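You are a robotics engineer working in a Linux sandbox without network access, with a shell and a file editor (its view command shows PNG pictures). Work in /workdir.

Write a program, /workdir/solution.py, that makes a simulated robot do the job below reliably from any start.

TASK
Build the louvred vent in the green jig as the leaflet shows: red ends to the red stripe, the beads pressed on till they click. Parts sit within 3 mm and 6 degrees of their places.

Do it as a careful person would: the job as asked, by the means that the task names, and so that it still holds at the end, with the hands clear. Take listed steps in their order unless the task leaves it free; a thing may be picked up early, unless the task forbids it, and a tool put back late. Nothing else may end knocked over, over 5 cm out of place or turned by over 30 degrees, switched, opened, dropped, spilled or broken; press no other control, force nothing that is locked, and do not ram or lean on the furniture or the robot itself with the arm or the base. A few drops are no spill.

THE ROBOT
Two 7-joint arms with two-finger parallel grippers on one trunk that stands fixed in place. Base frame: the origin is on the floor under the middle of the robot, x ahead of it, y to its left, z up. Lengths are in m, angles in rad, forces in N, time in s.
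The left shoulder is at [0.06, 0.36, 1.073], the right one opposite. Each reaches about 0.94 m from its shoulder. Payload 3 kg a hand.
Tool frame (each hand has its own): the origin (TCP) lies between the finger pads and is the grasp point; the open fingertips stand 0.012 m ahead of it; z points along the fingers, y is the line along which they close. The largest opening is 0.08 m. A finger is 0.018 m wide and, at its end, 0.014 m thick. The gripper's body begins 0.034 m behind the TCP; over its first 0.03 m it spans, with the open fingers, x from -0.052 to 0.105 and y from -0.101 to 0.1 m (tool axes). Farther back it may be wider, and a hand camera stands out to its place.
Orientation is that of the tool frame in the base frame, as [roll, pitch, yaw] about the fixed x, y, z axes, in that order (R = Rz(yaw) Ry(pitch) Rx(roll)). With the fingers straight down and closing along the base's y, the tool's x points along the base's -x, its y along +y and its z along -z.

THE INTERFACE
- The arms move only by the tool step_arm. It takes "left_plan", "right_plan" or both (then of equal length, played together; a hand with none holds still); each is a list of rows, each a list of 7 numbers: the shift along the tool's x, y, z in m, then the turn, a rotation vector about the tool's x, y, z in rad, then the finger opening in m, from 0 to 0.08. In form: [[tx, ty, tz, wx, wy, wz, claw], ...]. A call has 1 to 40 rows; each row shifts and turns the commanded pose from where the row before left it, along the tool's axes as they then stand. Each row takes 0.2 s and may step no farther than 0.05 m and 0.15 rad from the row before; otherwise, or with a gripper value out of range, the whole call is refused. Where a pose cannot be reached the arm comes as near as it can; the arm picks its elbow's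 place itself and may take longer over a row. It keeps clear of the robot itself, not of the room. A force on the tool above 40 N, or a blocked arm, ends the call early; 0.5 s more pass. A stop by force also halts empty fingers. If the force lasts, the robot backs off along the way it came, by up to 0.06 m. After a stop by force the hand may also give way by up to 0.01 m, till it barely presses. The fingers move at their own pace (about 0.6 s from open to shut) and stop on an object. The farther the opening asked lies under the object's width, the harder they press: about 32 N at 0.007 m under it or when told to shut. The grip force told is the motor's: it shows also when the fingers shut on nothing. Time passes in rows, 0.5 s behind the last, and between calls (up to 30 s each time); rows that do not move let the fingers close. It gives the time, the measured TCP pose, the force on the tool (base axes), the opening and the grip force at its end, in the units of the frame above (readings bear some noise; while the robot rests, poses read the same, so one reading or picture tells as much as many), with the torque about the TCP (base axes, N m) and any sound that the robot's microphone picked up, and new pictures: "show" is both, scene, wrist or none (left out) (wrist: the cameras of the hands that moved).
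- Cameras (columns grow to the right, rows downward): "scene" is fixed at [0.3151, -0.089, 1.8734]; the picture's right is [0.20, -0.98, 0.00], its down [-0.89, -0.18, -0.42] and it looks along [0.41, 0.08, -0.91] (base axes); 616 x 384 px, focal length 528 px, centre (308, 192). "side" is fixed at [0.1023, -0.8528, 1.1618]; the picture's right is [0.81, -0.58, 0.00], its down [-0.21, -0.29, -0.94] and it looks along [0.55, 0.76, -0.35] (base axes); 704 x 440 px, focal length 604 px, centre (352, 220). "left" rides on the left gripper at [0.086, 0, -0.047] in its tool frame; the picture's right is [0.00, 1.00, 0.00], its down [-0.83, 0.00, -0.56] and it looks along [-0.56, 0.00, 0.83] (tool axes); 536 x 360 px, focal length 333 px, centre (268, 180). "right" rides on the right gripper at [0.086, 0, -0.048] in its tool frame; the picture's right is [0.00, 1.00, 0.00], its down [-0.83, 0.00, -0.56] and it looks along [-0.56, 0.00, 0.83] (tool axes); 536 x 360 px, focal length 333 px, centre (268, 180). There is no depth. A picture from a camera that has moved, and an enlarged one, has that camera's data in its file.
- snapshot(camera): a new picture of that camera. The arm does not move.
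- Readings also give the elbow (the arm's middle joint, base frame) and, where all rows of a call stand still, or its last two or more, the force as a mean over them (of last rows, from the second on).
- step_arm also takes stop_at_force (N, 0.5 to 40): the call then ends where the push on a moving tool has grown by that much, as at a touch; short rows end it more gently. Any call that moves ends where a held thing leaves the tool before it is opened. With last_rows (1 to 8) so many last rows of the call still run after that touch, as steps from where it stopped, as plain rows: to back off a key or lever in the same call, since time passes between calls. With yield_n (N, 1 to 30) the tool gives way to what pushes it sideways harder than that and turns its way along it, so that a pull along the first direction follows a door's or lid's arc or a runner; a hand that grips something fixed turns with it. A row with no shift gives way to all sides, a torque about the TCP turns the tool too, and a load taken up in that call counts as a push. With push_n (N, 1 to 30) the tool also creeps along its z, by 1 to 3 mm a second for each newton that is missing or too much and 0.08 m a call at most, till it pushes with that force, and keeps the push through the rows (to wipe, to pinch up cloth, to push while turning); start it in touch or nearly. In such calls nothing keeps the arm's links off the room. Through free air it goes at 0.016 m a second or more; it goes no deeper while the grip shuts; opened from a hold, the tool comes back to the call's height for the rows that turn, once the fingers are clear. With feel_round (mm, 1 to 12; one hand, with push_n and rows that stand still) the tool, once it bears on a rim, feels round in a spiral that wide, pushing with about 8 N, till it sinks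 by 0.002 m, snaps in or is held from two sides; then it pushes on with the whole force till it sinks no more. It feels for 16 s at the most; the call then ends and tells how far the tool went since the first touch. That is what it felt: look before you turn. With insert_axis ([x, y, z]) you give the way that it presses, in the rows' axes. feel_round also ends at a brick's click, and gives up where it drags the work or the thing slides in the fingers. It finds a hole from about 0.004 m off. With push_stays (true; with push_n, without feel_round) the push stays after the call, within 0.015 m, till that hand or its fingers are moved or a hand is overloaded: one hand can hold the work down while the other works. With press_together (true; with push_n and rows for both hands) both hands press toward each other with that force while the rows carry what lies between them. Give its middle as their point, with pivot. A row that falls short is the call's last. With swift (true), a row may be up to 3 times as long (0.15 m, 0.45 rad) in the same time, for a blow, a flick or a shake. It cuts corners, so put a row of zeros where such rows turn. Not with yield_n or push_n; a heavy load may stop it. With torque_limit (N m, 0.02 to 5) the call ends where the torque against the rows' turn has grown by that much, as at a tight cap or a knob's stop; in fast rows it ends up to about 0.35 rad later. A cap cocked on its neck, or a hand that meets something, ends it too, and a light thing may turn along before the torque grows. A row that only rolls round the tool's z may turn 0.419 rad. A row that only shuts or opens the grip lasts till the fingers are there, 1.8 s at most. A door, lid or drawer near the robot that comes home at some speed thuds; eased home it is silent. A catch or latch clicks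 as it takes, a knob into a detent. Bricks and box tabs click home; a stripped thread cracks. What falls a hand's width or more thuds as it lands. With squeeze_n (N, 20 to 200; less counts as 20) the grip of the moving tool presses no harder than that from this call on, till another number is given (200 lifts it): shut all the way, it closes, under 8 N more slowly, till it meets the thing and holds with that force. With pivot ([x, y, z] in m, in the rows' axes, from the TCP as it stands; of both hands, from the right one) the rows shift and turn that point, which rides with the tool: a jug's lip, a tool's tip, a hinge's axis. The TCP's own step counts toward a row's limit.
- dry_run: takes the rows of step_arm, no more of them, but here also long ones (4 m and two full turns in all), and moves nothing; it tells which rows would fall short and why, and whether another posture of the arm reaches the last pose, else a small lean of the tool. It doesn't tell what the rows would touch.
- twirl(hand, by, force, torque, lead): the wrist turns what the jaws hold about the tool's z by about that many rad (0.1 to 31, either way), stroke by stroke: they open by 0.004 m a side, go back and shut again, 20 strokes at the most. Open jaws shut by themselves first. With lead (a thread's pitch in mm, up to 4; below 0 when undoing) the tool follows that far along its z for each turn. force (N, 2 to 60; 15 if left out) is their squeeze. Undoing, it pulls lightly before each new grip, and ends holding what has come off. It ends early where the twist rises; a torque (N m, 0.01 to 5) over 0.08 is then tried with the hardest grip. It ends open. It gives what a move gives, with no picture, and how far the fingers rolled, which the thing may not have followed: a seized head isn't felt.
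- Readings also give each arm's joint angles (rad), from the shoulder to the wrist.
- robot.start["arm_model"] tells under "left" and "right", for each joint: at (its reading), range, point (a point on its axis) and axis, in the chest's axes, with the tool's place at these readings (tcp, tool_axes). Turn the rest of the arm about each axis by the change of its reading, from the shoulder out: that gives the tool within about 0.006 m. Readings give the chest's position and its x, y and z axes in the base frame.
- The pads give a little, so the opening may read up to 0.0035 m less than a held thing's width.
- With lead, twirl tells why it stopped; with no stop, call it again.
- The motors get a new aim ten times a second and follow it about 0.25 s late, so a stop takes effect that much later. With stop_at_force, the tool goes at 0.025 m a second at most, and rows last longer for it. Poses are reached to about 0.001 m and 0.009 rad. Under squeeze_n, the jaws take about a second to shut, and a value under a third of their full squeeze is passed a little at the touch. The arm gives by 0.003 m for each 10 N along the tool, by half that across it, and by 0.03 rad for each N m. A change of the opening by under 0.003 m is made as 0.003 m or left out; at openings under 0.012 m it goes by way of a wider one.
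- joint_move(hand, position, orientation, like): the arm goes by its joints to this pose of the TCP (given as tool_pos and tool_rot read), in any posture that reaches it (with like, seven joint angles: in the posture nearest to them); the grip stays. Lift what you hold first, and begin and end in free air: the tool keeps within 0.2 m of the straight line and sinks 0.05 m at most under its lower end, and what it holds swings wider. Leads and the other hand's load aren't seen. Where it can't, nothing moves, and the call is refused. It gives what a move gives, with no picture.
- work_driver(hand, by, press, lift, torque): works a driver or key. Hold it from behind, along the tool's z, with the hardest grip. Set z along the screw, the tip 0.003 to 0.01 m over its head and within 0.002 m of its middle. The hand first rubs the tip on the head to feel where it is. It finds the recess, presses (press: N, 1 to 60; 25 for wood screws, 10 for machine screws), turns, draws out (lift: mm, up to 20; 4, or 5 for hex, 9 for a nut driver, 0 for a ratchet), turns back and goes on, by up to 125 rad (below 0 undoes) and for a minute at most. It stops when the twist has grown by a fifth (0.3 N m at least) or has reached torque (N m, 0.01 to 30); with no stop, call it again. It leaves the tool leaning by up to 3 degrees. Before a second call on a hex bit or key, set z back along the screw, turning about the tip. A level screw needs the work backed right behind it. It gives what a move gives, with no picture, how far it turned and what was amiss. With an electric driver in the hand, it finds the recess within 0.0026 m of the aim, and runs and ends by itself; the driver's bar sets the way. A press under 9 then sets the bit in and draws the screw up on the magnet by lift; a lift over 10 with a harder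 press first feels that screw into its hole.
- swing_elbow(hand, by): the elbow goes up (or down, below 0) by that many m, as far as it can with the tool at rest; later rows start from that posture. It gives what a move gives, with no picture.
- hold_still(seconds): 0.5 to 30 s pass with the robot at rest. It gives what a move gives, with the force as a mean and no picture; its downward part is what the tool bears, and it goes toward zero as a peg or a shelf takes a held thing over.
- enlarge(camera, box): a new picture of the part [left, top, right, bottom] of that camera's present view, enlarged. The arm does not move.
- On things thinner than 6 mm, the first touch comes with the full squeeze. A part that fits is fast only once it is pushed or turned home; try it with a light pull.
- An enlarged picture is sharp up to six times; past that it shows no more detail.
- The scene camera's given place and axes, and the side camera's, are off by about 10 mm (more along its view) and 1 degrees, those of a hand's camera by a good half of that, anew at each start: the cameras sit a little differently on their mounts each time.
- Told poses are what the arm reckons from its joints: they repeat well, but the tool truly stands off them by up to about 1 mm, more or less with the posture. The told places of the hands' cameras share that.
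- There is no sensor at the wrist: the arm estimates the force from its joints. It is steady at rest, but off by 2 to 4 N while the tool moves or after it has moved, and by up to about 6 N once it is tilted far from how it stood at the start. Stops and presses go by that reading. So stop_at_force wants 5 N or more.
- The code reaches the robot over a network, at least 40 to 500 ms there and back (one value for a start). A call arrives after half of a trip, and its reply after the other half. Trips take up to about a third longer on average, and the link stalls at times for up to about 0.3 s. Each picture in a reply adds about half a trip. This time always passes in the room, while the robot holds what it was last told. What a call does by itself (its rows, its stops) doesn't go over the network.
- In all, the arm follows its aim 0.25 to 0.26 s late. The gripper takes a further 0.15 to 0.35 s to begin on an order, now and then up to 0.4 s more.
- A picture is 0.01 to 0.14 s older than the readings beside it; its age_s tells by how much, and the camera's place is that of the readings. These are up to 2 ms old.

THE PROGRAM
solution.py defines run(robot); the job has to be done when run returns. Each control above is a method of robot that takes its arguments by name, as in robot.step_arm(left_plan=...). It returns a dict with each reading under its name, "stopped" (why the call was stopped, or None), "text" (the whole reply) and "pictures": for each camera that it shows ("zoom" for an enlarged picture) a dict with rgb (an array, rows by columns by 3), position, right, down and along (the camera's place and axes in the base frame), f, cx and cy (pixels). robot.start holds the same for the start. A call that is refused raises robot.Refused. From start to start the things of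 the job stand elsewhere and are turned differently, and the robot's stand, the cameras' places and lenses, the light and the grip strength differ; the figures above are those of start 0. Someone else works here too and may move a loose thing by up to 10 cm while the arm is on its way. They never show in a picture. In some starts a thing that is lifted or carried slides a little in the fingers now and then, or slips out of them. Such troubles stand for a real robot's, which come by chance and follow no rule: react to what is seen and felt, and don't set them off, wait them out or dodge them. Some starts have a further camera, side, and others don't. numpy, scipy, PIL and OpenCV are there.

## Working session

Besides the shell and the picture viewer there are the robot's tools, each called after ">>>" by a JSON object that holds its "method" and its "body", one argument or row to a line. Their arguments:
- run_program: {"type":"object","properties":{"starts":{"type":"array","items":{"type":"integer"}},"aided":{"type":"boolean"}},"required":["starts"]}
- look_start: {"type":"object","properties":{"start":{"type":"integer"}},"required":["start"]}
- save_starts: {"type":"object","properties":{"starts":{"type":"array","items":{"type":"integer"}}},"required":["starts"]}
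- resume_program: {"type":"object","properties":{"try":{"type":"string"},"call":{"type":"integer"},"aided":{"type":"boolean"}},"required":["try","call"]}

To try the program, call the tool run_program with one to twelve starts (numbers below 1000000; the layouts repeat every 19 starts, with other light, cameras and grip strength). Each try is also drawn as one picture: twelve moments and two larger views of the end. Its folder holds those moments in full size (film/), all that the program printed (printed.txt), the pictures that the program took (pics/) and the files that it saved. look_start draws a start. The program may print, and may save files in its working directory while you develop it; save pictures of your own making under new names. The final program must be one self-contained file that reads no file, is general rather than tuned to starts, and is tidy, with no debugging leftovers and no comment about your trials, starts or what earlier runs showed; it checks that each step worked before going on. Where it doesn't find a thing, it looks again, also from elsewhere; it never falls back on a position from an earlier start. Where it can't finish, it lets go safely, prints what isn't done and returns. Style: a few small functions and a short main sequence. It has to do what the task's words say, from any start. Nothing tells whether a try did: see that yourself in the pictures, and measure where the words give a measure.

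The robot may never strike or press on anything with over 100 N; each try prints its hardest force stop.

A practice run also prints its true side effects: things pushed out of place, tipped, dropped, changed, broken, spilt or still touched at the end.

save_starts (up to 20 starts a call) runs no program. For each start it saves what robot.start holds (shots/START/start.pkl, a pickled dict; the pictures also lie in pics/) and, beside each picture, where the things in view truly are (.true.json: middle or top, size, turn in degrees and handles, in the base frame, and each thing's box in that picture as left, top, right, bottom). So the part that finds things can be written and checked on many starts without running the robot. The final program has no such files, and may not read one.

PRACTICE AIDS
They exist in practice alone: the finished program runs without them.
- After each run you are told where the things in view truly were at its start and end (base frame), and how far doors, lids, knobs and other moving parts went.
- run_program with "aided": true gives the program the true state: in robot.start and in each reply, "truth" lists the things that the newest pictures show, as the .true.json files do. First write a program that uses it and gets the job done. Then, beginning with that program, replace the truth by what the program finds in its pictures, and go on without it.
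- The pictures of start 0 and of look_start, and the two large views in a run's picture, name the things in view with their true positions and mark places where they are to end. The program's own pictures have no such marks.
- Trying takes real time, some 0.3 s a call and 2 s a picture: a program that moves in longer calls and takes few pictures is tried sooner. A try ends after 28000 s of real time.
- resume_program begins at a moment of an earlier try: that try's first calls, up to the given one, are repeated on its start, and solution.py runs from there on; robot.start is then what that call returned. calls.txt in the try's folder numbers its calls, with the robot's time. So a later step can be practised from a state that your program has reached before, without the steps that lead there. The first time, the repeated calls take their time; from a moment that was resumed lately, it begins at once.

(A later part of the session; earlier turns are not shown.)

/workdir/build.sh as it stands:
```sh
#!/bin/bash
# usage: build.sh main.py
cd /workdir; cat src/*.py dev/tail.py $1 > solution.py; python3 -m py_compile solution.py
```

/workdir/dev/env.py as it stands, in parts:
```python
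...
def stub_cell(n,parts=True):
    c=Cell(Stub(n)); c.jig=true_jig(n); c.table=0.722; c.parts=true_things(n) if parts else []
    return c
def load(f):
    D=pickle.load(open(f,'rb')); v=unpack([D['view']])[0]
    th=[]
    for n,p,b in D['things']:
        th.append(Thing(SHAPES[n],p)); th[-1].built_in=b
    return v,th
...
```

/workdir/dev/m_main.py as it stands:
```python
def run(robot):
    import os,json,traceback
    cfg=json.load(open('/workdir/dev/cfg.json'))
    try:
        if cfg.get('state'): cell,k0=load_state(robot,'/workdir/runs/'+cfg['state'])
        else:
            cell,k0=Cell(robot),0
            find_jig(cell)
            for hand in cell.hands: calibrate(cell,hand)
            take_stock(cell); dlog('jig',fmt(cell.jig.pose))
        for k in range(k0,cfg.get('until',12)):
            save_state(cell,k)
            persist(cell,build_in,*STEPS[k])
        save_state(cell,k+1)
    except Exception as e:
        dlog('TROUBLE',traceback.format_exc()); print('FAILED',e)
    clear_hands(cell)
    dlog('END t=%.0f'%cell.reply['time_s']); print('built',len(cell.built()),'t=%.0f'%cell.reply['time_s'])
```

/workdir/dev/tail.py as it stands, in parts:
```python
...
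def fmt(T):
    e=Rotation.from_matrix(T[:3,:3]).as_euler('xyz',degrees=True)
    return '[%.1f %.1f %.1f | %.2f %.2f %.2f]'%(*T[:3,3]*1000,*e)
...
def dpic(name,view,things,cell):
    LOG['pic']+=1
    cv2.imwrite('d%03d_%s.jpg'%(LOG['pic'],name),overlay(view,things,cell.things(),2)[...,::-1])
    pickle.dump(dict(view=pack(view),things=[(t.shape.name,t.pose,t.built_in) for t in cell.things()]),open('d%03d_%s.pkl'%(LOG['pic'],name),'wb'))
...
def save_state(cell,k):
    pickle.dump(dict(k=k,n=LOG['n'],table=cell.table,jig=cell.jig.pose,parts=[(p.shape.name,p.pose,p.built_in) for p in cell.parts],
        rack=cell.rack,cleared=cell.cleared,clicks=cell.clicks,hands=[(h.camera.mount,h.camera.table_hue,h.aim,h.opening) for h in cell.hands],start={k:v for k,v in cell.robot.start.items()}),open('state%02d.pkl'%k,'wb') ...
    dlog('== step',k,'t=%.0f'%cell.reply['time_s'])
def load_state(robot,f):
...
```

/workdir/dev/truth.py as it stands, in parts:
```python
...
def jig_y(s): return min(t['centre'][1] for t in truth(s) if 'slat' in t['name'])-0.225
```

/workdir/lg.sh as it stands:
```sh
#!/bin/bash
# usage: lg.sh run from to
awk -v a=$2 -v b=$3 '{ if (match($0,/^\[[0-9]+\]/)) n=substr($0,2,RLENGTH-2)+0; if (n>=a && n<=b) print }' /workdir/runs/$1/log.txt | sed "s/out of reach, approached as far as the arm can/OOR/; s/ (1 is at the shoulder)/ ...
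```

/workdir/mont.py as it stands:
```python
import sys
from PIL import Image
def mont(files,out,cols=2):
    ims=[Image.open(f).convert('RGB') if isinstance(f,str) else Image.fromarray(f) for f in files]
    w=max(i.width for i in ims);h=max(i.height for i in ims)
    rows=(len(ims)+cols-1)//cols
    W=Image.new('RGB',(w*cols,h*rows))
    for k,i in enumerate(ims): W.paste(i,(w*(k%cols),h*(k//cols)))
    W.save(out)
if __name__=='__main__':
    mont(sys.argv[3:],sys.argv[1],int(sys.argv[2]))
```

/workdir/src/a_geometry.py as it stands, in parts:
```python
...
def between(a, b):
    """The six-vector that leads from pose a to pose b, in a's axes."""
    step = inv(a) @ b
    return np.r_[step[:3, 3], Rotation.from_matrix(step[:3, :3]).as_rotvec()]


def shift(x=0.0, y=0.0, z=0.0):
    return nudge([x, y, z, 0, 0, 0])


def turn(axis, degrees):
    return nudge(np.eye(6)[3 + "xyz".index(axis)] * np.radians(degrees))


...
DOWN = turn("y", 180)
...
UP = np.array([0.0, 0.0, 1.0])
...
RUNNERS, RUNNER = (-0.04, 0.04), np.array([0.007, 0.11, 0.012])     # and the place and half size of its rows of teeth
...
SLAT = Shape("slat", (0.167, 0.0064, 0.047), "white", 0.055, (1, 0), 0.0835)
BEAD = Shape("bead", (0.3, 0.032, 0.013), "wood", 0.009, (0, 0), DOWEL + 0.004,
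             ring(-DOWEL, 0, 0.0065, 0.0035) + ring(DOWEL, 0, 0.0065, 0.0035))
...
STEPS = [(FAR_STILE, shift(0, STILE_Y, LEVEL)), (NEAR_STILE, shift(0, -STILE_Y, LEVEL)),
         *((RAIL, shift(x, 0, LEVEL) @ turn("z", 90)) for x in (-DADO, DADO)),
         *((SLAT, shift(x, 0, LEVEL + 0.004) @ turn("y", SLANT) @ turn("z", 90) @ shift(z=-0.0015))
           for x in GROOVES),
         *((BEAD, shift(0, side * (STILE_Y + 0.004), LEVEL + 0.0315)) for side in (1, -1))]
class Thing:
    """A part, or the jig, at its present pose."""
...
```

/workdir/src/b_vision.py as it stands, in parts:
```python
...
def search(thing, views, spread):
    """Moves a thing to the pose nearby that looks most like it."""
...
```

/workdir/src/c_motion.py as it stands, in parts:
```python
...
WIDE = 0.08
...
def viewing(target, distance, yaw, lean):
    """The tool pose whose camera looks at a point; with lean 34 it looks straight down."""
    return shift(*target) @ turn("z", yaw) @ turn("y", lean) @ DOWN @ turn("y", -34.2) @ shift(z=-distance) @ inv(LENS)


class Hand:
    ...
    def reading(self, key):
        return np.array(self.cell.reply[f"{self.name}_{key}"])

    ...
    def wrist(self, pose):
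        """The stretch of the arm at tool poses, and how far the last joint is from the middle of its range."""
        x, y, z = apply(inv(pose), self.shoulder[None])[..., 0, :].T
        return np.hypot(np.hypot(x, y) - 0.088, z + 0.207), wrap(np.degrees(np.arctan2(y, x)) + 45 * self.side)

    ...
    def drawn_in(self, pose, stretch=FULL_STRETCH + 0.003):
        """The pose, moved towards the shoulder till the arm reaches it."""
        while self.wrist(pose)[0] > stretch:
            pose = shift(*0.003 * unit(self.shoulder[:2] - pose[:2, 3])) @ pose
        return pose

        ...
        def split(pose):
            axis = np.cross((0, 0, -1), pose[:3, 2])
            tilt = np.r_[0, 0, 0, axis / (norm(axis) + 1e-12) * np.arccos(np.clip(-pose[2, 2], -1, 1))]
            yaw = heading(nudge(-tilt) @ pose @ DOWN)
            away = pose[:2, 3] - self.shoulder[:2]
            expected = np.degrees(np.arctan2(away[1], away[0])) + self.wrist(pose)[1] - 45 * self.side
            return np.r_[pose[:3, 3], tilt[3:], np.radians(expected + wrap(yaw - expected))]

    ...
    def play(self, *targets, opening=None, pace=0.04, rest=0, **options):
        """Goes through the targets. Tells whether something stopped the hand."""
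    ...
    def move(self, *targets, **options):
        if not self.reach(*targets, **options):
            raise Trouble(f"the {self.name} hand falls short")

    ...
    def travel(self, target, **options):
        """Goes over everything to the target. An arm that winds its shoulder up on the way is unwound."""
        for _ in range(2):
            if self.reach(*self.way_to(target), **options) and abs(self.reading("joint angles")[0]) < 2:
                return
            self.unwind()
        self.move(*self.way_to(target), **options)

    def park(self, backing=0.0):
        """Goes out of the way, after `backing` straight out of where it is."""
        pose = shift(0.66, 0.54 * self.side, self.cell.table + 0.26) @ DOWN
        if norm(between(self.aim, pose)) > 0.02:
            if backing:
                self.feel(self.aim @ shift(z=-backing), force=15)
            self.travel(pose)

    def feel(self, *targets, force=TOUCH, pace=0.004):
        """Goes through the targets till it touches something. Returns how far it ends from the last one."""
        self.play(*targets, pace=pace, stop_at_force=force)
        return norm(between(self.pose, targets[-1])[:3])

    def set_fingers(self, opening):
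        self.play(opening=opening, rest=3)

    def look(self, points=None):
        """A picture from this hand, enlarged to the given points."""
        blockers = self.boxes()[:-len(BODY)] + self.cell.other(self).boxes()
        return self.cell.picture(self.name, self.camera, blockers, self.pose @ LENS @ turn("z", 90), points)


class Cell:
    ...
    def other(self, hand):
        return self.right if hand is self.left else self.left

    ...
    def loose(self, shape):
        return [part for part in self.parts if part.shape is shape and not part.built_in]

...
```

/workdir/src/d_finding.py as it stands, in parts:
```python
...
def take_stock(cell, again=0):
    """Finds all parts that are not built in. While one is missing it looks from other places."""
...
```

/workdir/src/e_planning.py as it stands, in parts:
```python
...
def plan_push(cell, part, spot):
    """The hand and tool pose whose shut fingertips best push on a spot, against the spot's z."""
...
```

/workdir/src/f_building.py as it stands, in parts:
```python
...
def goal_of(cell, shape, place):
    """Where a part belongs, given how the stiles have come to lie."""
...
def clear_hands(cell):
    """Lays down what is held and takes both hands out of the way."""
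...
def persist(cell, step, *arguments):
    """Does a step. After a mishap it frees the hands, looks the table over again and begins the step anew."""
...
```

```bash
cd /workdir && python3 mont.py t_a.png 3 runs/036_start38/d*_z.jpg runs/037_start38/d*_z.jpg && python3 -c "
from PIL import Image
i=Image.open('t_a.png'); i.resize((i.width//2,i.height//2),Image.LANCZOS).save('t_a.png')"
```

```text
(no output)
```

View /workdir/t_a.png

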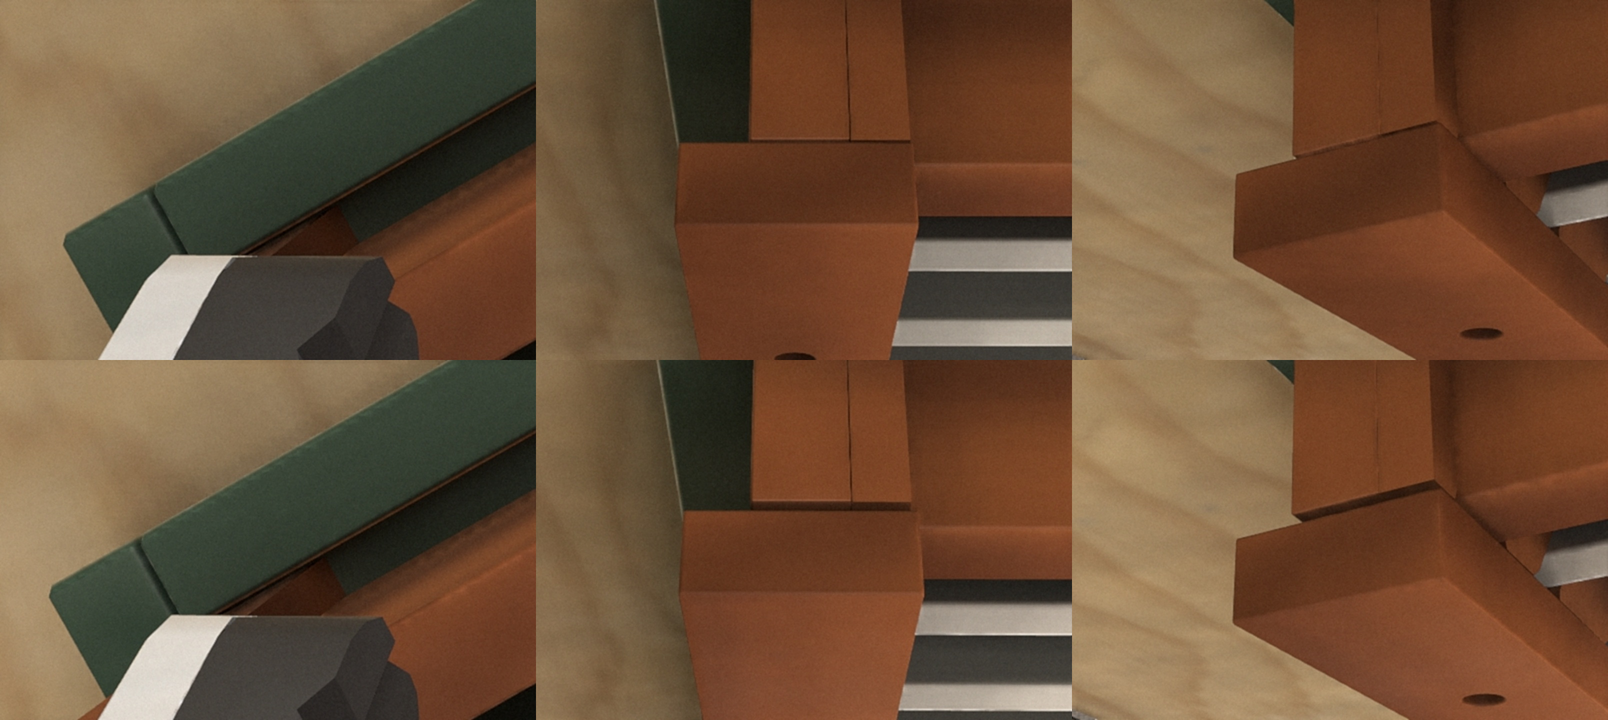

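```bash
cd /workdir && cat > dev/m_x.py <<'E'
def run(robot):
    import re
    cell,k=load_state(robot,'/workdir/runs/031_start38/state10.pkl')
    for h in cell.hands: h.aim=h.pose
    goal=goal_of(cell,*STEPS[k]); part=min(cell.loose(BEAD),key=lambda b:-b.pose[1,3]); part.pose=goal
    hand,pose0=plan_push(cell,part,goal@shift(0,0,0.0065)); print(hand.name,fmt(pose0)); cell.other(hand).park()
    def rep():
        m=re.search(r'limit at (\d+) N',str(cell.reply['stopped'])); return (m.group(1) if m else '.')+('*' if cell.reply.get('heard') else '')
    hand.travel(shift(z=0.0186)@pose0,opening=0)
    for name,pose,op in (('same',pose0,0),('y+20',shift(y=0.02)@pose0,0),('y-20',shift(y=-0.02)@pose0,0),('x+3',shift(x=0.003)@pose0,0)):
        o=''
        for n in range(9):
            hand.play(shift(z=0.0186)@pose,opening=op,rest=2)
            F=(22,28,34)[n%3]; hand.feel(shift(z=-0.0008*F)@pose,force=F,pace=0.002); o+=' '+rep()
            hand.play(shift(z=0.02)@pose,pace=0.02); o+=rep()
        print(name,o)
E
./build.sh dev/m_x.py
```

```text
(no output)
```

>>> {"method": "resume_program", "body": {
  "try": "035_start38",
  "call": 432
}}

```text
start 38: the program ran to its end; ended at 1269 s after 110 calls; force stops 0; side effects: none; picture: runs/038_start38/film.png
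truly, at the start (base frame, m): near stile middle [0.811, -0.19, 0.751], turned -170.0 degrees; far stile middle [0.755, -0.275, 0.751], turned 1.0 degrees; end rail middle [0.906, 0.091, 0.747], turned 36.0 degrees; end rail middle [0.81, 0.398, 0.747], turned -30.0 degrees; louvre slat middle [0.655, 0.455, 0.751], turned -90.0 degrees; louvre slat middle [0.655, 0.419, 0.751], turned -90.0 degrees; louvre slat middle [0.655, 0.383, 0.751], turned -90.0 degrees; louvre slat middle [0.655, 0.347, 0.751], turned -90.0 degrees; louvre slat middle [0.655, 0.311, 0.751], turned -90.0 degrees; louvre slat middle [0.655, 0.275, 0.751], turned -90.0 degrees; face bead middle [0.72, -0.322, 0.728], turned 0.0 degrees; face bead middle [0.788, -0.459, 0.728], turned 36.0 degrees
truly, at the end (base frame, m): near stile middle [0.622, 0.051, 0.761], turned -90.0 degrees; far stile middle [0.798, 0.05, 0.761], turned -90.0 degrees; end rail middle [0.709, -0.084, 0.757], turned 90.0 degrees; end rail middle [0.709, 0.184, 0.757], turned -90.0 degrees; louvre slat middle [0.711, 0.141, 0.76], turned -90.0 degrees; louvre slat middle [0.711, 0.105, 0.76], turned -90.0 degrees; louvre slat middle [0.711, 0.069, 0.76], turned -90.0 degrees; louvre slat middle [0.711, 0.033, 0.76], turned -90.0 degrees; louvre slat middle [0.711, -0.003, 0.76], turned -90.0 degrees; louvre slat middle [0.711, -0.039, 0.76], turned -90.0 degrees; face bead middle [0.768, 0.051, 0.788], turned 89.0 degrees; face bead middle [0.788, -0.459, 0.728], turned 36.0 degrees; vent leaflet middle [1.133, 0.012, 0.855], turned -94.0 degrees
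left [800.1 52.0 806.0 | 180.00 10.00 150.00]
same  .. .. .. .. .. .. .. .. ..
y+20  .. .. .. .. .. .. .. .. ..
y-20  .. .. .. .. .. .. .. .. ..
x+3  .. .. .. .. .. .. .. .. ..
```

>>> {"method": "resume_program", "body": {
  "try": "031_start38",
  "call": 415
}}

```text
start 38: the program ran to its end; ended at 1209 s after 111 calls; force stops 0; side effects: wj bead1 is still touched; picture: runs/039_start38/film.png
truly, at the start (base frame, m): near stile middle [0.811, -0.19, 0.751], turned -170.0 degrees; far stile middle [0.755, -0.275, 0.751], turned 1.0 degrees; end rail middle [0.906, 0.091, 0.747], turned 36.0 degrees; end rail middle [0.81, 0.398, 0.747], turned -30.0 degrees; louvre slat middle [0.655, 0.455, 0.751], turned -90.0 degrees; louvre slat middle [0.655, 0.419, 0.751], turned -90.0 degrees; louvre slat middle [0.655, 0.383, 0.751], turned -90.0 degrees; louvre slat middle [0.655, 0.347, 0.751], turned -90.0 degrees; louvre slat middle [0.655, 0.311, 0.751], turned -90.0 degrees; louvre slat middle [0.655, 0.275, 0.751], turned -90.0 degrees; face bead middle [0.72, -0.322, 0.728], turned 0.0 degrees; face bead middle [0.788, -0.459, 0.728], turned 36.0 degrees
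truly, at the end (base frame, m): near stile middle [0.617, 0.051, 0.763], turned -90.0 degrees; far stile middle [0.794, 0.055, 0.795], turned -90.0 degrees; end rail middle [0.704, -0.081, 0.772], turned 92.0 degrees; end rail middle [0.704, 0.187, 0.773], turned -88.0 degrees; louvre slat middle [0.704, 0.144, 0.777], turned -80.0 degrees; louvre slat middle [0.704, 0.108, 0.777], turned -80.0 degrees; louvre slat middle [0.704, 0.072, 0.777], turned -80.0 degrees; louvre slat middle [0.704, 0.036, 0.777], turned -80.0 degrees; louvre slat middle [0.704, 0.0, 0.777], turned -80.0 degrees; louvre slat middle [0.704, -0.036, 0.777], turned -80.0 degrees; face bead middle [0.786, 0.055, 0.822], turned 90.0 degrees; face bead middle [0.788, -0.459, 0.728], turned 36.0 degrees; vent leaflet middle [1.133, 0.012, 0.855], turned -94.0 degrees
left [800.1 52.0 806.0 | 180.00 10.00 150.00]
same  .*. .. .. .. .. .. .. .. ..
y+20  .. .. .. .. .. .. .. .. ..
y-20  .. .. .. .. .. .. .. .. ..
x+3  .. .. .. .. .. .. .. .. ..
```

```bash
cd /workdir && python3 -c "
from PIL import Image
a=Image.open('runs/039_start38/film.png'); b=Image.open('runs/038_start38/film.png')
w=Image.new('RGB',(1280,800)); w.paste(a.crop((0,600,1280,1000)),(0,0)); w.paste(b.crop((0,600,1280,1000)),(0,400)); w.save('t_a.png')"; cut -c1-150 runs/039_start38/log.txt | awk '{print $1,$6,$7}' | tr '\n' ' '; echo; cut -c1-150 runs/038_start38/log.txt | awk '{print $1,$6}' | tr '\n' ' '
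```

```text
[382] in row [385] 19 (left [388] 20 (left [391] 17 (left [394] 19 (left [397] 20 (left [400] 17 (left [403] 21 (left [406] 23 (left [436] row 14 [439] 19 (left [442] 19 (left [445] 16 (left [448] 19 (left [451] 20 (left [454] 17 (left [457] 20 (left [460] 21 (left [463] 17 (left [466] 21 (left [469] 23 (left [472] 19 (left [487] row 23 
[381] 16 [384] 19 [387] 19 [390] 16 [393] 19 [396] 21 [399] 17 [402] 21 [405] 23 [435] row [438] 19 [441] 20 [444] 16 [447] 19 [450] 20 [453] 17 
```

View /workdir/t_a.png

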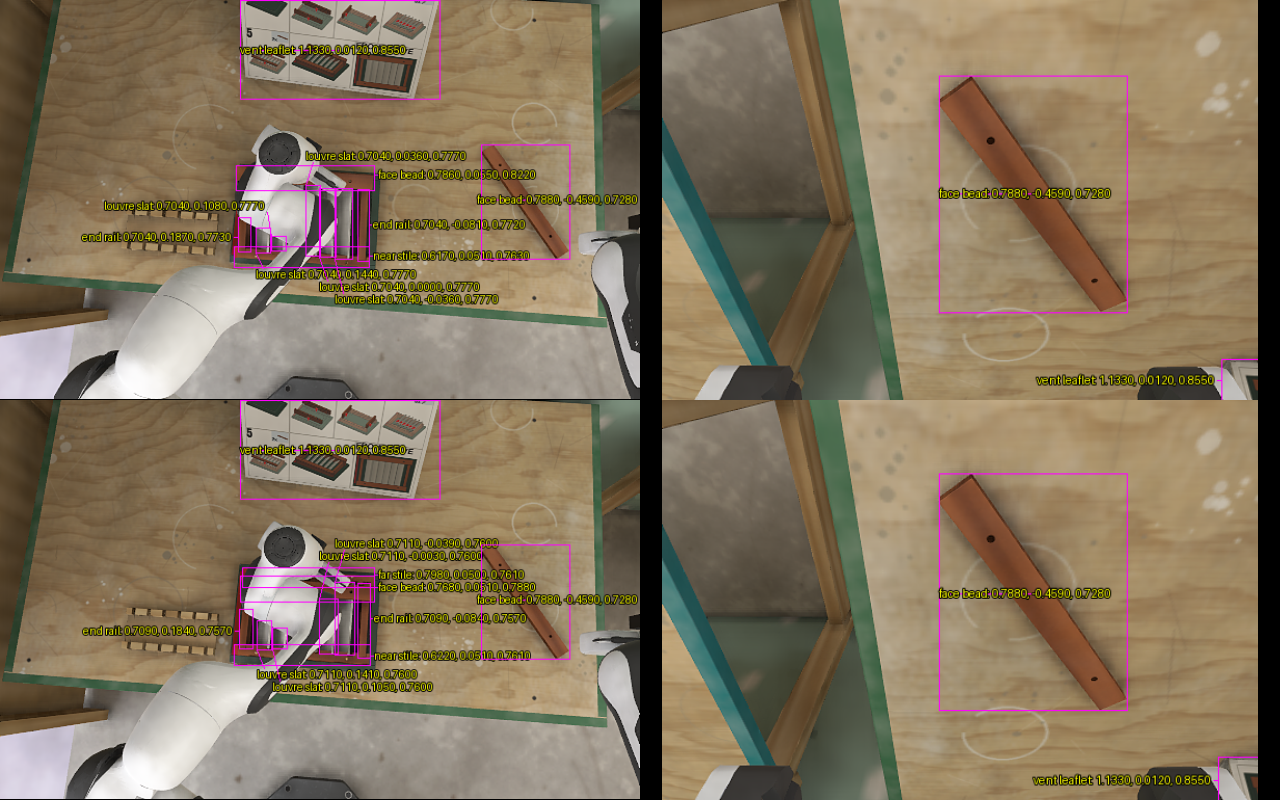

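```bash
cd /workdir && sed -n '404,412p;434,440p;470,490p' runs/039_start38/log.txt >/dev/null; grep -v touch runs/039_start38/log.txt | cut -c1-250; grep -c . runs/039_start38/calls.txt; grep -n "" runs/039_start38/calls.txt | sed -n '440,450p'
cat > dev/m_x.py <<'E'
def run(robot):
    import re
    cell,k=load_state(robot,'/workdir/runs/031_start38/state10.pkl')
    for h in cell.hands: h.aim=h.pose
    goal=goal_of(cell,*STEPS[k]); part=min(cell.loose(BEAD),key=lambda b:-b.pose[1,3]); part.pose=goal
    hand,pose0=plan_push(cell,part,goal@shift(0,0,0.0065)); print(hand.name,fmt(pose0),hand.wrist(pose0)); o=cell.other(hand)
    hand.travel(shift(z=0.0186)@pose0,opening=0)
    p=pose0[:3,3]-0.012*UP
    o.travel(o.drawn_in(viewing(p,0.25,80,-25),0.71),opening=WIDE)
    for name,pose in (('same',pose0),('y+20',shift(y=0.02)@pose0)):
        hand.play(shift(z=0.0186)@pose,rest=2)
        for z in (0.002,-0.004,-0.008,-0.012,-0.016,-0.02):
            hand.play(shift(z=z)@pose,pace=0.002,rest=2)
            print(name,z,(hand.pose-pose)[:3,3]*1000,hand.reading('contact_force'),hand.reading('finger_gap'),cell.reply['stopped'])
            if z in (0.002,-0.012,-0.02): dpic('z',o.look(p+0.03*np.array([[1,1,1],[-1,-1,-1]])),[],cell)
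        hand.play(shift(z=0.02)@pose,pace=0.02)
E
./build.sh dev/m_x.py
```

```text
[436]    ! ['left hand OOR: row 14 (row 14: the arm is stretched; short by 0.003 m and 0.0 rad)']
[487]    ! ['left hand OOR: row 23 (row 23: the arm is stretched; short by 0.004 m and 0.0 rad)']
526
440:440 988.2 s step_arm
441:441 993.2 s step_arm
442:442 994.4 s step_arm
443:443 995.7 s step_arm
444:444 1001.2 s step_arm
445:445 1002.6 s step_arm
446:446 1003.9 s step_arm
447:447 1008.6 s step_arm
448:448 1010.1 s step_arm
449:449 1011.4 s step_arm
450:450 1016.6 s step_arm
```

>>> {"method": "resume_program", "body": {
  "try": "031_start38",
  "call": 415
}}

```text
start 38: the program crashed; ended at 939 s after 7 calls; force stops 0; side effects: none; picture: runs/040_start38/film.png
truly, at the start (base frame, m): near stile middle [0.811, -0.19, 0.751], turned -170.0 degrees; far stile middle [0.755, -0.275, 0.751], turned 1.0 degrees; end rail middle [0.906, 0.091, 0.747], turned 36.0 degrees; end rail middle [0.81, 0.398, 0.747], turned -30.0 degrees; louvre slat middle [0.655, 0.455, 0.751], turned -90.0 degrees; louvre slat middle [0.655, 0.419, 0.751], turned -90.0 degrees; louvre slat middle [0.655, 0.383, 0.751], turned -90.0 degrees; louvre slat middle [0.655, 0.347, 0.751], turned -90.0 degrees; louvre slat middle [0.655, 0.311, 0.751], turned -90.0 degrees; louvre slat middle [0.655, 0.275, 0.751], turned -90.0 degrees; face bead middle [0.72, -0.322, 0.728], turned 0.0 degrees; face bead middle [0.788, -0.459, 0.728], turned 36.0 degrees
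truly, at the end (base frame, m): near stile middle [0.622, 0.051, 0.761], turned -90.0 degrees; far stile middle [0.798, 0.051, 0.761], turned -90.0 degrees; end rail middle [0.709, -0.084, 0.757], turned 90.0 degrees; end rail middle [0.71, 0.184, 0.757], turned -90.0 degrees; louvre slat middle [0.709, 0.141, 0.76], turned -90.0 degrees; louvre slat middle [0.709, 0.105, 0.76], turned -90.0 degrees; louvre slat middle [0.71, 0.069, 0.76], turned -90.0 degrees; louvre slat middle [0.711, 0.033, 0.76], turned -90.0 degrees; louvre slat middle [0.71, -0.003, 0.76], turned -90.0 degrees; louvre slat middle [0.709, -0.039, 0.76], turned -90.0 degrees; face bead middle [0.802, 0.05, 0.79], turned 90.0 degrees; face bead middle [0.788, -0.459, 0.728], turned 36.0 degrees; vent leaflet middle [1.133, 0.012, 0.855], turned -94.0 degrees
left [800.1 52.0 806.0 | 180.00 10.00 150.00] (np.float64(0.6837302004564881), np.float64(37.01051278573365))
Traceback (most recent call last):
  File "solution.py", line 1516, in run
    hand.travel(shift(z=0.0186)@pose0,opening=0)
    ~~~~~~~~~~~^^^^^^^^^^^^^^^^^^^^^^^^^^^^^^^^^
  File "solution.py", line 653, in travel
    self.move(*self.way_to(target), **options)
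    ~~~~~~~~~^^^^^^^^^^^^^^^^^^^^^^^^^^^^^^^^^
  File "solution.py", line 620, in move
    raise Trouble(f"the {self.name} hand falls short")
<run_path>.Trouble: the left hand falls short
```

```bash
cd /workdir && cat > dev/m_x.py <<'E'
def run(robot):
    import re
    cell,k=load_state(robot,'/workdir/runs/031_start38/state10.pkl')
    for h in cell.hands: h.aim=h.pose
    goal=goal_of(cell,*STEPS[k]); part=min(cell.loose(BEAD),key=lambda b:-b.pose[1,3]); part.pose=goal
    hand,pose0=plan_push(cell,part,goal@shift(0,0,0.0065)); cell.other(hand).park()
    def rep():
        m=re.search(r'limit at (\d+) N',str(cell.reply['stopped'])); return (m.group(1) if m else '.')+('*' if cell.reply.get('heard') else '')
    hand.travel(shift(z=0.0186)@pose0,opening=0)
    for name,pose in (('same',pose0),('upright',shift(*pose0[:3,3])@turn('z',-30)@DOWN),('same',pose0)):
        o=''
        for n in range(9):
            hand.move(shift(z=0.0186)@pose)
            F=(22,28,34)[n%3]; hand.feel(shift(z=-0.0008*F)@pose,force=F,pace=0.002); o+=' '+rep()
            hand.play(shift(z=0.02)@pose,pace=0.02); o+=rep()
            if n==0: print(between(hand.aim,hand.pose)*1000)
        print(name,o)
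E
./build.sh dev/m_x.py
```

```text
(no output)
```

>>> {"method": "resume_program", "body": {
  "try": "031_start38",
  "call": 415
}}

```text
start 38: the program ran to its end; ended at 1151 s after 98 calls; force stops 1, the hardest at 71 N; side effects: none; picture: runs/041_start38/film.png
truly, at the start (base frame, m): near stile middle [0.811, -0.19, 0.751], turned -170.0 degrees; far stile middle [0.755, -0.275, 0.751], turned 1.0 degrees; end rail middle [0.906, 0.091, 0.747], turned 36.0 degrees; end rail middle [0.81, 0.398, 0.747], turned -30.0 degrees; louvre slat middle [0.655, 0.455, 0.751], turned -90.0 degrees; louvre slat middle [0.655, 0.419, 0.751], turned -90.0 degrees; louvre slat middle [0.655, 0.383, 0.751], turned -90.0 degrees; louvre slat middle [0.655, 0.347, 0.751], turned -90.0 degrees; louvre slat middle [0.655, 0.311, 0.751], turned -90.0 degrees; louvre slat middle [0.655, 0.275, 0.751], turned -90.0 degrees; face bead middle [0.72, -0.322, 0.728], turned 0.0 degrees; face bead middle [0.788, -0.459, 0.728], turned 36.0 degrees
truly, at the end (base frame, m): near stile middle [0.622, 0.05, 0.761], turned -90.0 degrees; far stile middle [0.798, 0.049, 0.761], turned -90.0 degrees; end rail middle [0.709, -0.084, 0.757], turned 90.0 degrees; end rail middle [0.709, 0.184, 0.757], turned -90.0 degrees; louvre slat middle [0.71, 0.141, 0.76], turned -90.0 degrees; louvre slat middle [0.71, 0.105, 0.76], turned -90.0 degrees; louvre slat middle [0.711, 0.069, 0.76], turned -90.0 degrees; louvre slat middle [0.712, 0.033, 0.76], turned -90.0 degrees; louvre slat middle [0.71, -0.003, 0.76], turned -90.0 degrees; louvre slat middle [0.71, -0.039, 0.76], turned -90.0 degrees; face bead middle [0.802, 0.049, 0.789], turned 90.0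 degrees; face bead middle [0.788, -0.459, 0.728], turned 36.0 degrees; vent leaflet middle [1.133, 0.012, 0.855], turned -94.0 degrees
[-0.9719  0.2894  1.7346 -3.9395  1.5365 -1.9732]
same  .*. .. .. .. .. .. .. 71. ..
[-0.9985  0.1394  0.9394  0.5926 -9.     -0.0035]
upright  .. .. .. .. .. .. .. .. ..
[ -1.3625   0.2162   1.0926   1.5915 -15.4671   0.0063]
same  .. .. .. .. .. .. .. .. ..
```

>>> {"method": "resume_program", "body": {
  "try": "035_start38",
  "call": 432
}}

```text
start 38: the program ran to its end; ended at 1211 s after 98 calls; force stops 1, the hardest at 72 N; side effects: none; picture: runs/042_start38/film.png
truly, at the start (base frame, m): near stile middle [0.811, -0.19, 0.751], turned -170.0 degrees; far stile middle [0.755, -0.275, 0.751], turned 1.0 degrees; end rail middle [0.906, 0.091, 0.747], turned 36.0 degrees; end rail middle [0.81, 0.398, 0.747], turned -30.0 degrees; louvre slat middle [0.655, 0.455, 0.751], turned -90.0 degrees; louvre slat middle [0.655, 0.419, 0.751], turned -90.0 degrees; louvre slat middle [0.655, 0.383, 0.751], turned -90.0 degrees; louvre slat middle [0.655, 0.347, 0.751], turned -90.0 degrees; louvre slat middle [0.655, 0.311, 0.751], turned -90.0 degrees; louvre slat middle [0.655, 0.275, 0.751], turned -90.0 degrees; face bead middle [0.72, -0.322, 0.728], turned 0.0 degrees; face bead middle [0.788, -0.459, 0.728], turned 36.0 degrees
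truly, at the end (base frame, m): near stile middle [0.622, 0.051, 0.761], turned -90.0 degrees; far stile middle [0.798, 0.049, 0.761], turned -90.0 degrees; end rail middle [0.71, -0.084, 0.757], turned 90.0 degrees; end rail middle [0.71, 0.184, 0.757], turned -90.0 degrees; louvre slat middle [0.71, 0.141, 0.76], turned -90.0 degrees; louvre slat middle [0.71, 0.105, 0.76], turned -90.0 degrees; louvre slat middle [0.711, 0.069, 0.76], turned -90.0 degrees; louvre slat middle [0.712, 0.033, 0.76], turned -90.0 degrees; louvre slat middle [0.71, -0.003, 0.76], turned -90.0 degrees; louvre slat middle [0.71, -0.039, 0.76], turned -90.0 degrees; face bead middle [0.803, 0.05, 0.788], turned 90.0 degrees; face bead middle [0.788, -0.459, 0.728], turned 36.0 degrees; vent leaflet middle [1.133, 0.012, 0.855], turned -94.0 degrees
[-0.341   0.7822  1.0141 -3.9444 -3.4635 -1.9813]
same  .. .. .. .. 72. .. .. .. ..
[ -0.1155   0.6688   0.5394  -3.5606 -16.0071   3.965 ]
upright  .. .. .. .. .. .. .. .. ..
[ 0.3536 -0.474   0.4854  3.2498  5.5294 -1.9865]
same  .. .. .. .. .. .. .. .. ..
```

>>> {"method": "resume_program", "body": {
  "try": "027_start38",
  "call": 705
}}

```text
start 38: the program ran to its end; ended at 1866 s after 94 calls; force stops 3, the hardest at 106 N; side effects: none; picture: runs/043_start38/film.png
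truly, at the start (base frame, m): near stile middle [0.811, -0.19, 0.751], turned -170.0 degrees; far stile middle [0.755, -0.275, 0.751], turned 1.0 degrees; end rail middle [0.906, 0.091, 0.747], turned 36.0 degrees; end rail middle [0.81, 0.398, 0.747], turned -30.0 degrees; louvre slat middle [0.655, 0.455, 0.751], turned -90.0 degrees; louvre slat middle [0.655, 0.419, 0.751], turned -90.0 degrees; louvre slat middle [0.655, 0.383, 0.751], turned -90.0 degrees; louvre slat middle [0.655, 0.347, 0.751], turned -90.0 degrees; louvre slat middle [0.655, 0.311, 0.751], turned -90.0 degrees; louvre slat middle [0.655, 0.275, 0.751], turned -90.0 degrees; face bead middle [0.72, -0.322, 0.728], turned 0.0 degrees; face bead middle [0.788, -0.459, 0.728], turned 36.0 degrees
truly, at the end (base frame, m): near stile middle [0.622, 0.051, 0.761], turned -90.0 degrees; far stile middle [0.798, 0.049, 0.761], turned -90.0 degrees; end rail middle [0.71, -0.084, 0.757], turned 90.0 degrees; end rail middle [0.71, 0.184, 0.757], turned -90.0 degrees; louvre slat middle [0.709, 0.141, 0.76], turned -90.0 degrees; louvre slat middle [0.709, 0.105, 0.76], turned -90.0 degrees; louvre slat middle [0.708, 0.069, 0.76], turned -90.0 degrees; louvre slat middle [0.708, 0.033, 0.76], turned -90.0 degrees; louvre slat middle [0.709, -0.003, 0.76], turned -90.0 degrees; louvre slat middle [0.708, -0.039, 0.76], turned -90.0 degrees; face bead middle [0.802, 0.049, 0.788], turned -90.0 degrees; face bead middle [0.788, -0.459, 0.728], turned 36.0 degrees; vent leaflet middle [1.133, 0.012, 0.855], turned -94.0 degrees
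[-0.3516  0.2858  0.6097 -4.241  -5.4716  1.9501]
same  .. .. 71. .. .. .. .. 106. 72.
[-1.4583 -0.057   0.8394 -3.5611 -9.0125  6.9777]
upright  .. .. .. .. .. .. .. .. ..
[ 0.642   0.0224  2.4654  0.1116 -5.4682  3.9297]
same  .. .. .. .. .. .. .. .. ..
```

```bash
cd /workdir && cat > t6.py <<'E'
from dev.env import *
for s in (0,1,3,4,2):
    c=stub_cell(s); o=[]
    c.parts=[]
    for k,(shape,place) in enumerate(STEPS):
        goal=goal_of(c,shape,place); part=Thing(shape,goal); c.parts.append(part)
        if shape in (BEAD,SLAT):
            h,p=plan_push(c,part,goal@shift(z=shape.half[2])); o.append('%s %s st%.3f'%(h.name[0],fmt(p).split('|')[1],h.wrist(p)[0]))
        part.built_in=True
    print('jy',jig_y(s),' ; '.join(o[::2][:3]),'\n     beads',o[-2:])
E
python3 t6.py; grep -h "pushed" runs/02[4-7]*/log.txt runs/031*/log.txt | wc -l; grep -l "passed its limit" runs/*/log.txt runs/*/printed.txt 2>/dev/null | tr '\n' ' '
```

```text
jy 0.05000000000000002 r  180.00 40.00 -90.00] st0.668 ; r  -180.00 30.00 -90.00] st0.643 ; r  180.00 40.00 -90.00] st0.610 
     beads ['l  180.00 10.00 150.00] st0.685', 'l  180.00 0.00 105.00] st0.553']
jy 0.0 r  180.00 40.00 -90.00] st0.645 ; r  -180.00 30.00 -90.00] st0.623 ; r  180.00 40.00 -90.00] st0.596 
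     beads ['r  180.00 20.00 -150.00] st0.676', 'l  180.00 0.00 105.00] st0.578']
jy -0.05000000000000002 r  180.00 40.00 -90.00] st0.625 ; r  -180.00 30.00 -90.00] st0.606 ; r  180.00 40.00 -90.00] st0.585 
     beads ['r  180.00 10.00 -150.00] st0.685', 'r  180.00 0.00 -105.00] st0.553']
jy -0.1 r  180.00 40.00 -90.00] st0.608 ; r  -180.00 30.00 -90.00] st0.592 ; r  180.00 40.00 -90.00] st0.578 
     beads ['r  180.00 10.00 -150.00] st0.668', 'r  180.00 0.00 -105.00] st0.530']
jy -0.15000000000000002 r  180.00 40.00 -90.00] st0.594 ; r  -180.00 30.00 -90.00] st0.581 ; r  180.00 40.00 -90.00] st0.576 
     beads ['r  -180.00 0.00 -120.00] st0.687', 'l  180.00 0.00 90.00] st0.670']
109
runs/027_start38/log.txt runs/027_start46/log.txt runs/030_start38/log.txt runs/032_start38/log.txt runs/033_start38/log.txt runs/041_start38/log.txt runs/042_start38/log.txt runs/043_start38/log.txt runs/021_start23/printed.txt runs/021_start33/printed.txt runs/027_start46/printed.txt runs/030_start38/printed.txt 
```

```bash
cd /workdir && cat > dev/m_x.py <<'E'
def run(robot):
    import re
    cell,k=load_state(robot,'/workdir/runs/031_start38/state10.pkl')
    for h in cell.hands: h.aim=h.pose
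    goal=goal_of(cell,*STEPS[k]); part=min(cell.loose(BEAD),key=lambda b:-b.pose[1,3]); part.pose=goal
    spot=goal@shift(0,0,0.0065)
    def rep():
        m=re.search(r'limit at (\d+) N',str(cell.reply['stopped'])); return ('<'+m.group(1)+'>' if m else '.')+('*' if cell.reply.get('heard') else '')
    L,R=cell.hands
    for hand,yaw,lean,op,dx in ((L,-30,-10,0,0),(L,-30,0,0,0),(L,-30,-10,0,0),(L,-30,-10,0.004,0),(L,-30,-10,0,0.007),(L,0,-10,0,0),(R,30,-20,0,0),(L,-30,-10,0,0)):
        pose=shift(dx)@shift(*spot[:3,3])@turn('z',yaw)@turn('y',lean)@DOWN@shift(z=-0.012)
        cell.other(hand).park(); hand.set_fingers(WIDE); hand.travel(shift(z=0.0186)@pose,opening=op)
        o=''
        for n in range(24):
            hand.move(shift(z=0.012)@pose,pace=0.02); o+=rep()
            F=(22,28,34)[n%3]; hand.feel(shift(z=-0.0008*F)@pose,force=F,pace=0.002); o+=rep()
            if n==0: j=hand.reading('joint angles').round(2),hand.reading('finger_gap')
            hand.play(shift(z=0.012)@pose,pace=0.02); o+=rep()
        print(hand.name,fmt(pose),op,o.replace('...',','),*j)
E
./build.sh dev/m_x.py
```

```text
(no output)
```

>>> {"method": "resume_program", "body": {
  "try": "027_start38",
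  "call": 705
}}

```text
start 38: the program ran to its end; ended at 3039 s after 664 calls; force stops 3, the hardest at 131 N; side effects: none; picture: runs/044_start38/film.png
truly, at the start (base frame, m): near stile middle [0.811, -0.19, 0.751], turned -170.0 degrees; far stile middle [0.755, -0.275, 0.751], turned 1.0 degrees; end rail middle [0.906, 0.091, 0.747], turned 36.0 degrees; end rail middle [0.81, 0.398, 0.747], turned -30.0 degrees; louvre slat middle [0.655, 0.455, 0.751], turned -90.0 degrees; louvre slat middle [0.655, 0.419, 0.751], turned -90.0 degrees; louvre slat middle [0.655, 0.383, 0.751], turned -90.0 degrees; louvre slat middle [0.655, 0.347, 0.751], turned -90.0 degrees; louvre slat middle [0.655, 0.311, 0.751], turned -90.0 degrees; louvre slat middle [0.655, 0.275, 0.751], turned -90.0 degrees; face bead middle [0.72, -0.322, 0.728], turned 0.0 degrees; face bead middle [0.788, -0.459, 0.728], turned 36.0 degrees
truly, at the end (base frame, m): near stile middle [0.622, 0.051, 0.761], turned -90.0 degrees; far stile middle [0.798, 0.049, 0.761], turned -90.0 degrees; end rail middle [0.71, -0.084, 0.757], turned 90.0 degrees; end rail middle [0.709, 0.184, 0.757], turned -90.0 degrees; louvre slat middle [0.712, 0.141, 0.76], turned -90.0 degrees; louvre slat middle [0.712, 0.105, 0.76], turned -90.0 degrees; louvre slat middle [0.712, 0.069, 0.76], turned -90.0 degrees; louvre slat middle [0.712, 0.033, 0.76], turned -90.0 degrees; louvre slat middle [0.712, -0.003, 0.76], turned -90.0 degrees; louvre slat middle [0.712, -0.039, 0.76], turned -90.0 degrees; face bead middle [0.802, 0.05, 0.788], turned -90.0 degrees; face bead middle [0.788, -0.459, 0.728], turned 36.0 degrees; vent leaflet middle [1.133, 0.012, 0.855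], turned -94.0 degrees
left [800.1 52.0 806.0 | -180.00 10.00 150.00] 0 ,,,,,,,,,,,,,,,,,,,,,,,, [ 0.43  1.09 -0.06  1.09  0.1   0.79 -0.19] 0.0
left [801.9 50.9 806.2 | 180.00 0.00 150.00] 0 ,,,,,,,,,.<131>,,,,,,,,,,,,,,. [ 0.4   1.3  -0.01  0.65  0.01  1.19 -0.13] 0.0
left [800.1 52.0 806.0 | -180.00 10.00 150.00] 0 ,,,,,,,,,,,,,,,,,,,,,,,, [ 0.37  1.08  0.04  1.1  -0.01  0.78 -0.14] 0.0
left [800.1 52.0 806.0 | -180.00 10.00 150.00] 0.004 ,,,,,,,,,,.<70>,,,,,,,,,,,,,. [ 0.35  1.08  0.07  1.1  -0.04  0.78 -0.13] 0.0043
left [807.1 52.0 806.0 | -180.00 10.00 150.00] 0 ,,,,,,,,,,,,,,,,,,,,,,,, [ 0.34  1.12  0.08  1.03 -0.06  0.82 -0.12] 0.0
left [799.8 50.9 806.0 | 180.00 10.00 180.00] 0 ,,,,,,,,,,,,,,,,,,,,,,,, [ 0.44  1.09 -0.06  1.07 -0.03  0.82  0.44] 0.0
right [798.3 48.9 805.5 | 180.00 20.00 -150.00] 0 ,,,,,,,,,,,,,,,,,,,,,,,, [ 0.32  1.22  0.32  0.95 -0.42  0.67  0.15] 0.0
left [800.1 52.0 806.0 | -180.00 10.00 150.00] 0 ,,,,,,,,,,,.<86>,,,,,,,,,,,,. [ 0.34  1.08  0.07  1.1  -0.05  0.79 -0.12] 0.0
```

```bash
cd /workdir && python3 - <<'E'
import pickle
D=pickle.load(open('runs/035_start38/state20.pkl','rb')); D['k']=10; pickle.dump(D,open('runs/035_start38/state10.pkl','wb'))
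E
echo '{"until":12,"state":"035_start38/state10.pkl"}' > dev/cfg.json; ./build.sh dev/m_main.py
```

```text
(no output)
```

>>> {"method": "resume_program", "body": {
  "try": "035_start38",
  "call": 432
}}

```text
start 38: the program ran to its end; ended at 1273 s after 124 calls; force stops 0; side effects: none; picture: runs/045_start38/film.png
truly, at the start (base frame, m): near stile middle [0.811, -0.19, 0.751], turned -170.0 degrees; far stile middle [0.755, -0.275, 0.751], turned 1.0 degrees; end rail middle [0.906, 0.091, 0.747], turned 36.0 degrees; end rail middle [0.81, 0.398, 0.747], turned -30.0 degrees; louvre slat middle [0.655, 0.455, 0.751], turned -90.0 degrees; louvre slat middle [0.655, 0.419, 0.751], turned -90.0 degrees; louvre slat middle [0.655, 0.383, 0.751], turned -90.0 degrees; louvre slat middle [0.655, 0.347, 0.751], turned -90.0 degrees; louvre slat middle [0.655, 0.311, 0.751], turned -90.0 degrees; louvre slat middle [0.655, 0.275, 0.751], turned -90.0 degrees; face bead middle [0.72, -0.322, 0.728], turned 0.0 degrees; face bead middle [0.788, -0.459, 0.728], turned 36.0 degrees
truly, at the end (base frame, m): near stile middle [0.622, 0.051, 0.761], turned -90.0 degrees; far stile middle [0.798, 0.05, 0.761], turned -90.0 degrees; end rail middle [0.71, -0.084, 0.757], turned 90.0 degrees; end rail middle [0.71, 0.184, 0.757], turned -90.0 degrees; louvre slat middle [0.709, 0.141, 0.76], turned -90.0 degrees; louvre slat middle [0.709, 0.105, 0.76], turned -90.0 degrees; louvre slat middle [0.711, 0.069, 0.76], turned -90.0 degrees; louvre slat middle [0.712, 0.033, 0.76], turned -90.0 degrees; louvre slat middle [0.71, -0.003, 0.76], turned -90.0 degrees; louvre slat middle [0.71, -0.039, 0.76], turned -90.0 degrees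; face bead middle [0.802, 0.05, 0.789], turned 90.0 degrees; face bead middle [0.618, 0.051, 0.789], turned 90.0 degrees
Trouble: the bead does not click.
built 12 t=1273
```

```bash
cd /workdir && python3 - <<'E'
from dev.env import *
f='runs/027_start46/state05.pkl'
D=pickle.load(open(f,'rb')); rack=shift(0.6545,0.315,0.722+RUNNER[2]); D['rack']=[(rack@shift(x),RUNNER) for x in RUNNERS]; pickle.dump(D,open(f,'wb'))
E
./lg.sh 027_start46 185 196; echo '{"until":7,"state":"027_start46/state05.pkl"}' > dev/cfg.json
cat > dev/m_x.py <<'E'
def run(robot):
    cell,k0=load_state(robot,'/workdir/runs/027_start46/state05.pkl')
    for h in cell.hands: h.aim=h.pose
    clear_hands(cell); take_stock(cell,1)
    for k in range(k0,7):
        save_state(cell,k); persist(cell,build_in,*STEPS[k])
    clear_hands(cell)
E
./build.sh dev/m_x.py
```

```text
[187]   inspect 0.89 0.97 [0.00 0.06 -0.16 | -0.56 0.05 0.12]
[187] == step 5 t=373
[187] pick left slat -38/0/-/16 skew 0 open 18
[189]   seen 0.96 [1.12 0.74 -0.05 | -0.09 -0.03 0.04]
[195]    ! ['stopped in row 5 (left hand): the held thing left the tool; the commanded pose is now the measured one']
[195] TROUBLE the slat slipped out of the left hand
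```

>>> {"method": "resume_program", "body": {
  "try": "027_start46",
  "call": 195
}}

```text
start 46: the program crashed; ended at 649 s after 134 calls; force stops 0; side effects: none; picture: runs/046_start46/film.png
truly, at the start (base frame, m): near stile middle [0.834, -0.202, 0.751], turned -169.0 degrees; far stile middle [0.865, -0.287, 0.751], turned 173.0 degrees; end rail middle [0.916, 0.205, 0.747], turned 141.0 degrees; end rail middle [0.834, 0.376, 0.747], turned -119.0 degrees; louvre slat middle [0.655, 0.405, 0.751], turned -90.0 degrees; louvre slat middle [0.655, 0.369, 0.751], turned -90.0 degrees; louvre slat middle [0.655, 0.333, 0.751], turned -90.0 degrees; louvre slat middle [0.655, 0.297, 0.751], turned -90.0 degrees; louvre slat middle [0.655, 0.261, 0.751], turned -90.0 degrees; louvre slat middle [0.655, 0.225, 0.751], turned -90.0 degrees; face bead middle [0.765, -0.364, 0.728], turned 2.0 degrees; face bead middle [0.806, -0.481, 0.728], turned -176.0 degrees
truly, at the end (base frame, m): near stile middle [0.622, 0.0, 0.761], turned -90.0 degrees; far stile middle [0.798, 0.001, 0.761], turned -90.0 degrees; end rail middle [0.71, -0.134, 0.757], turned 90.0 degrees; end rail middle [0.71, 0.134, 0.757], turned -90.0 degrees; louvre slat middle [0.71, 0.091, 0.76], turned -90.0 degrees; louvre slat middle [0.834, 0.377, 0.725], turned -60.0 degrees; louvre slat middle [0.655, 0.333, 0.751], turned -90.0 degrees; louvre slat middle [0.655, 0.297, 0.751], turned -90.0 degrees; louvre slat middle [0.655, 0.261, 0.751], turned -90.0 degrees; louvre slat middle [0.655, 0.225, 0.751], turned -90.0 degrees; face bead middle [0.765, -0.364, 0.728], turned 2.0 degrees; face bead middle [0.806, -0.481, 0.728], turned -176.0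 degrees
Trouble: the slat is not to be made out in the left hand.
Trouble: no slat is in sight and in reach.
Trouble: no slat is in sight and in reach.
Trouble: no slat is in sight and in reach.
Trouble: no slat is in sight and in reach.
Trouble: no slat is in sight and in reach.
Traceback (most recent call last):
  File "solution.py", line 1515, in run
    save_state(cell,k); persist(cell,build_in,*STEPS[k])
                        ~~~~~~~^^^^^^^^^^^^^^^^^^^^^^^^^
  File "solution.py", line 1411, in persist
    raise Trouble("the same step went wrong again and again")
<run_path>.Trouble: the same step went wrong again and again
```

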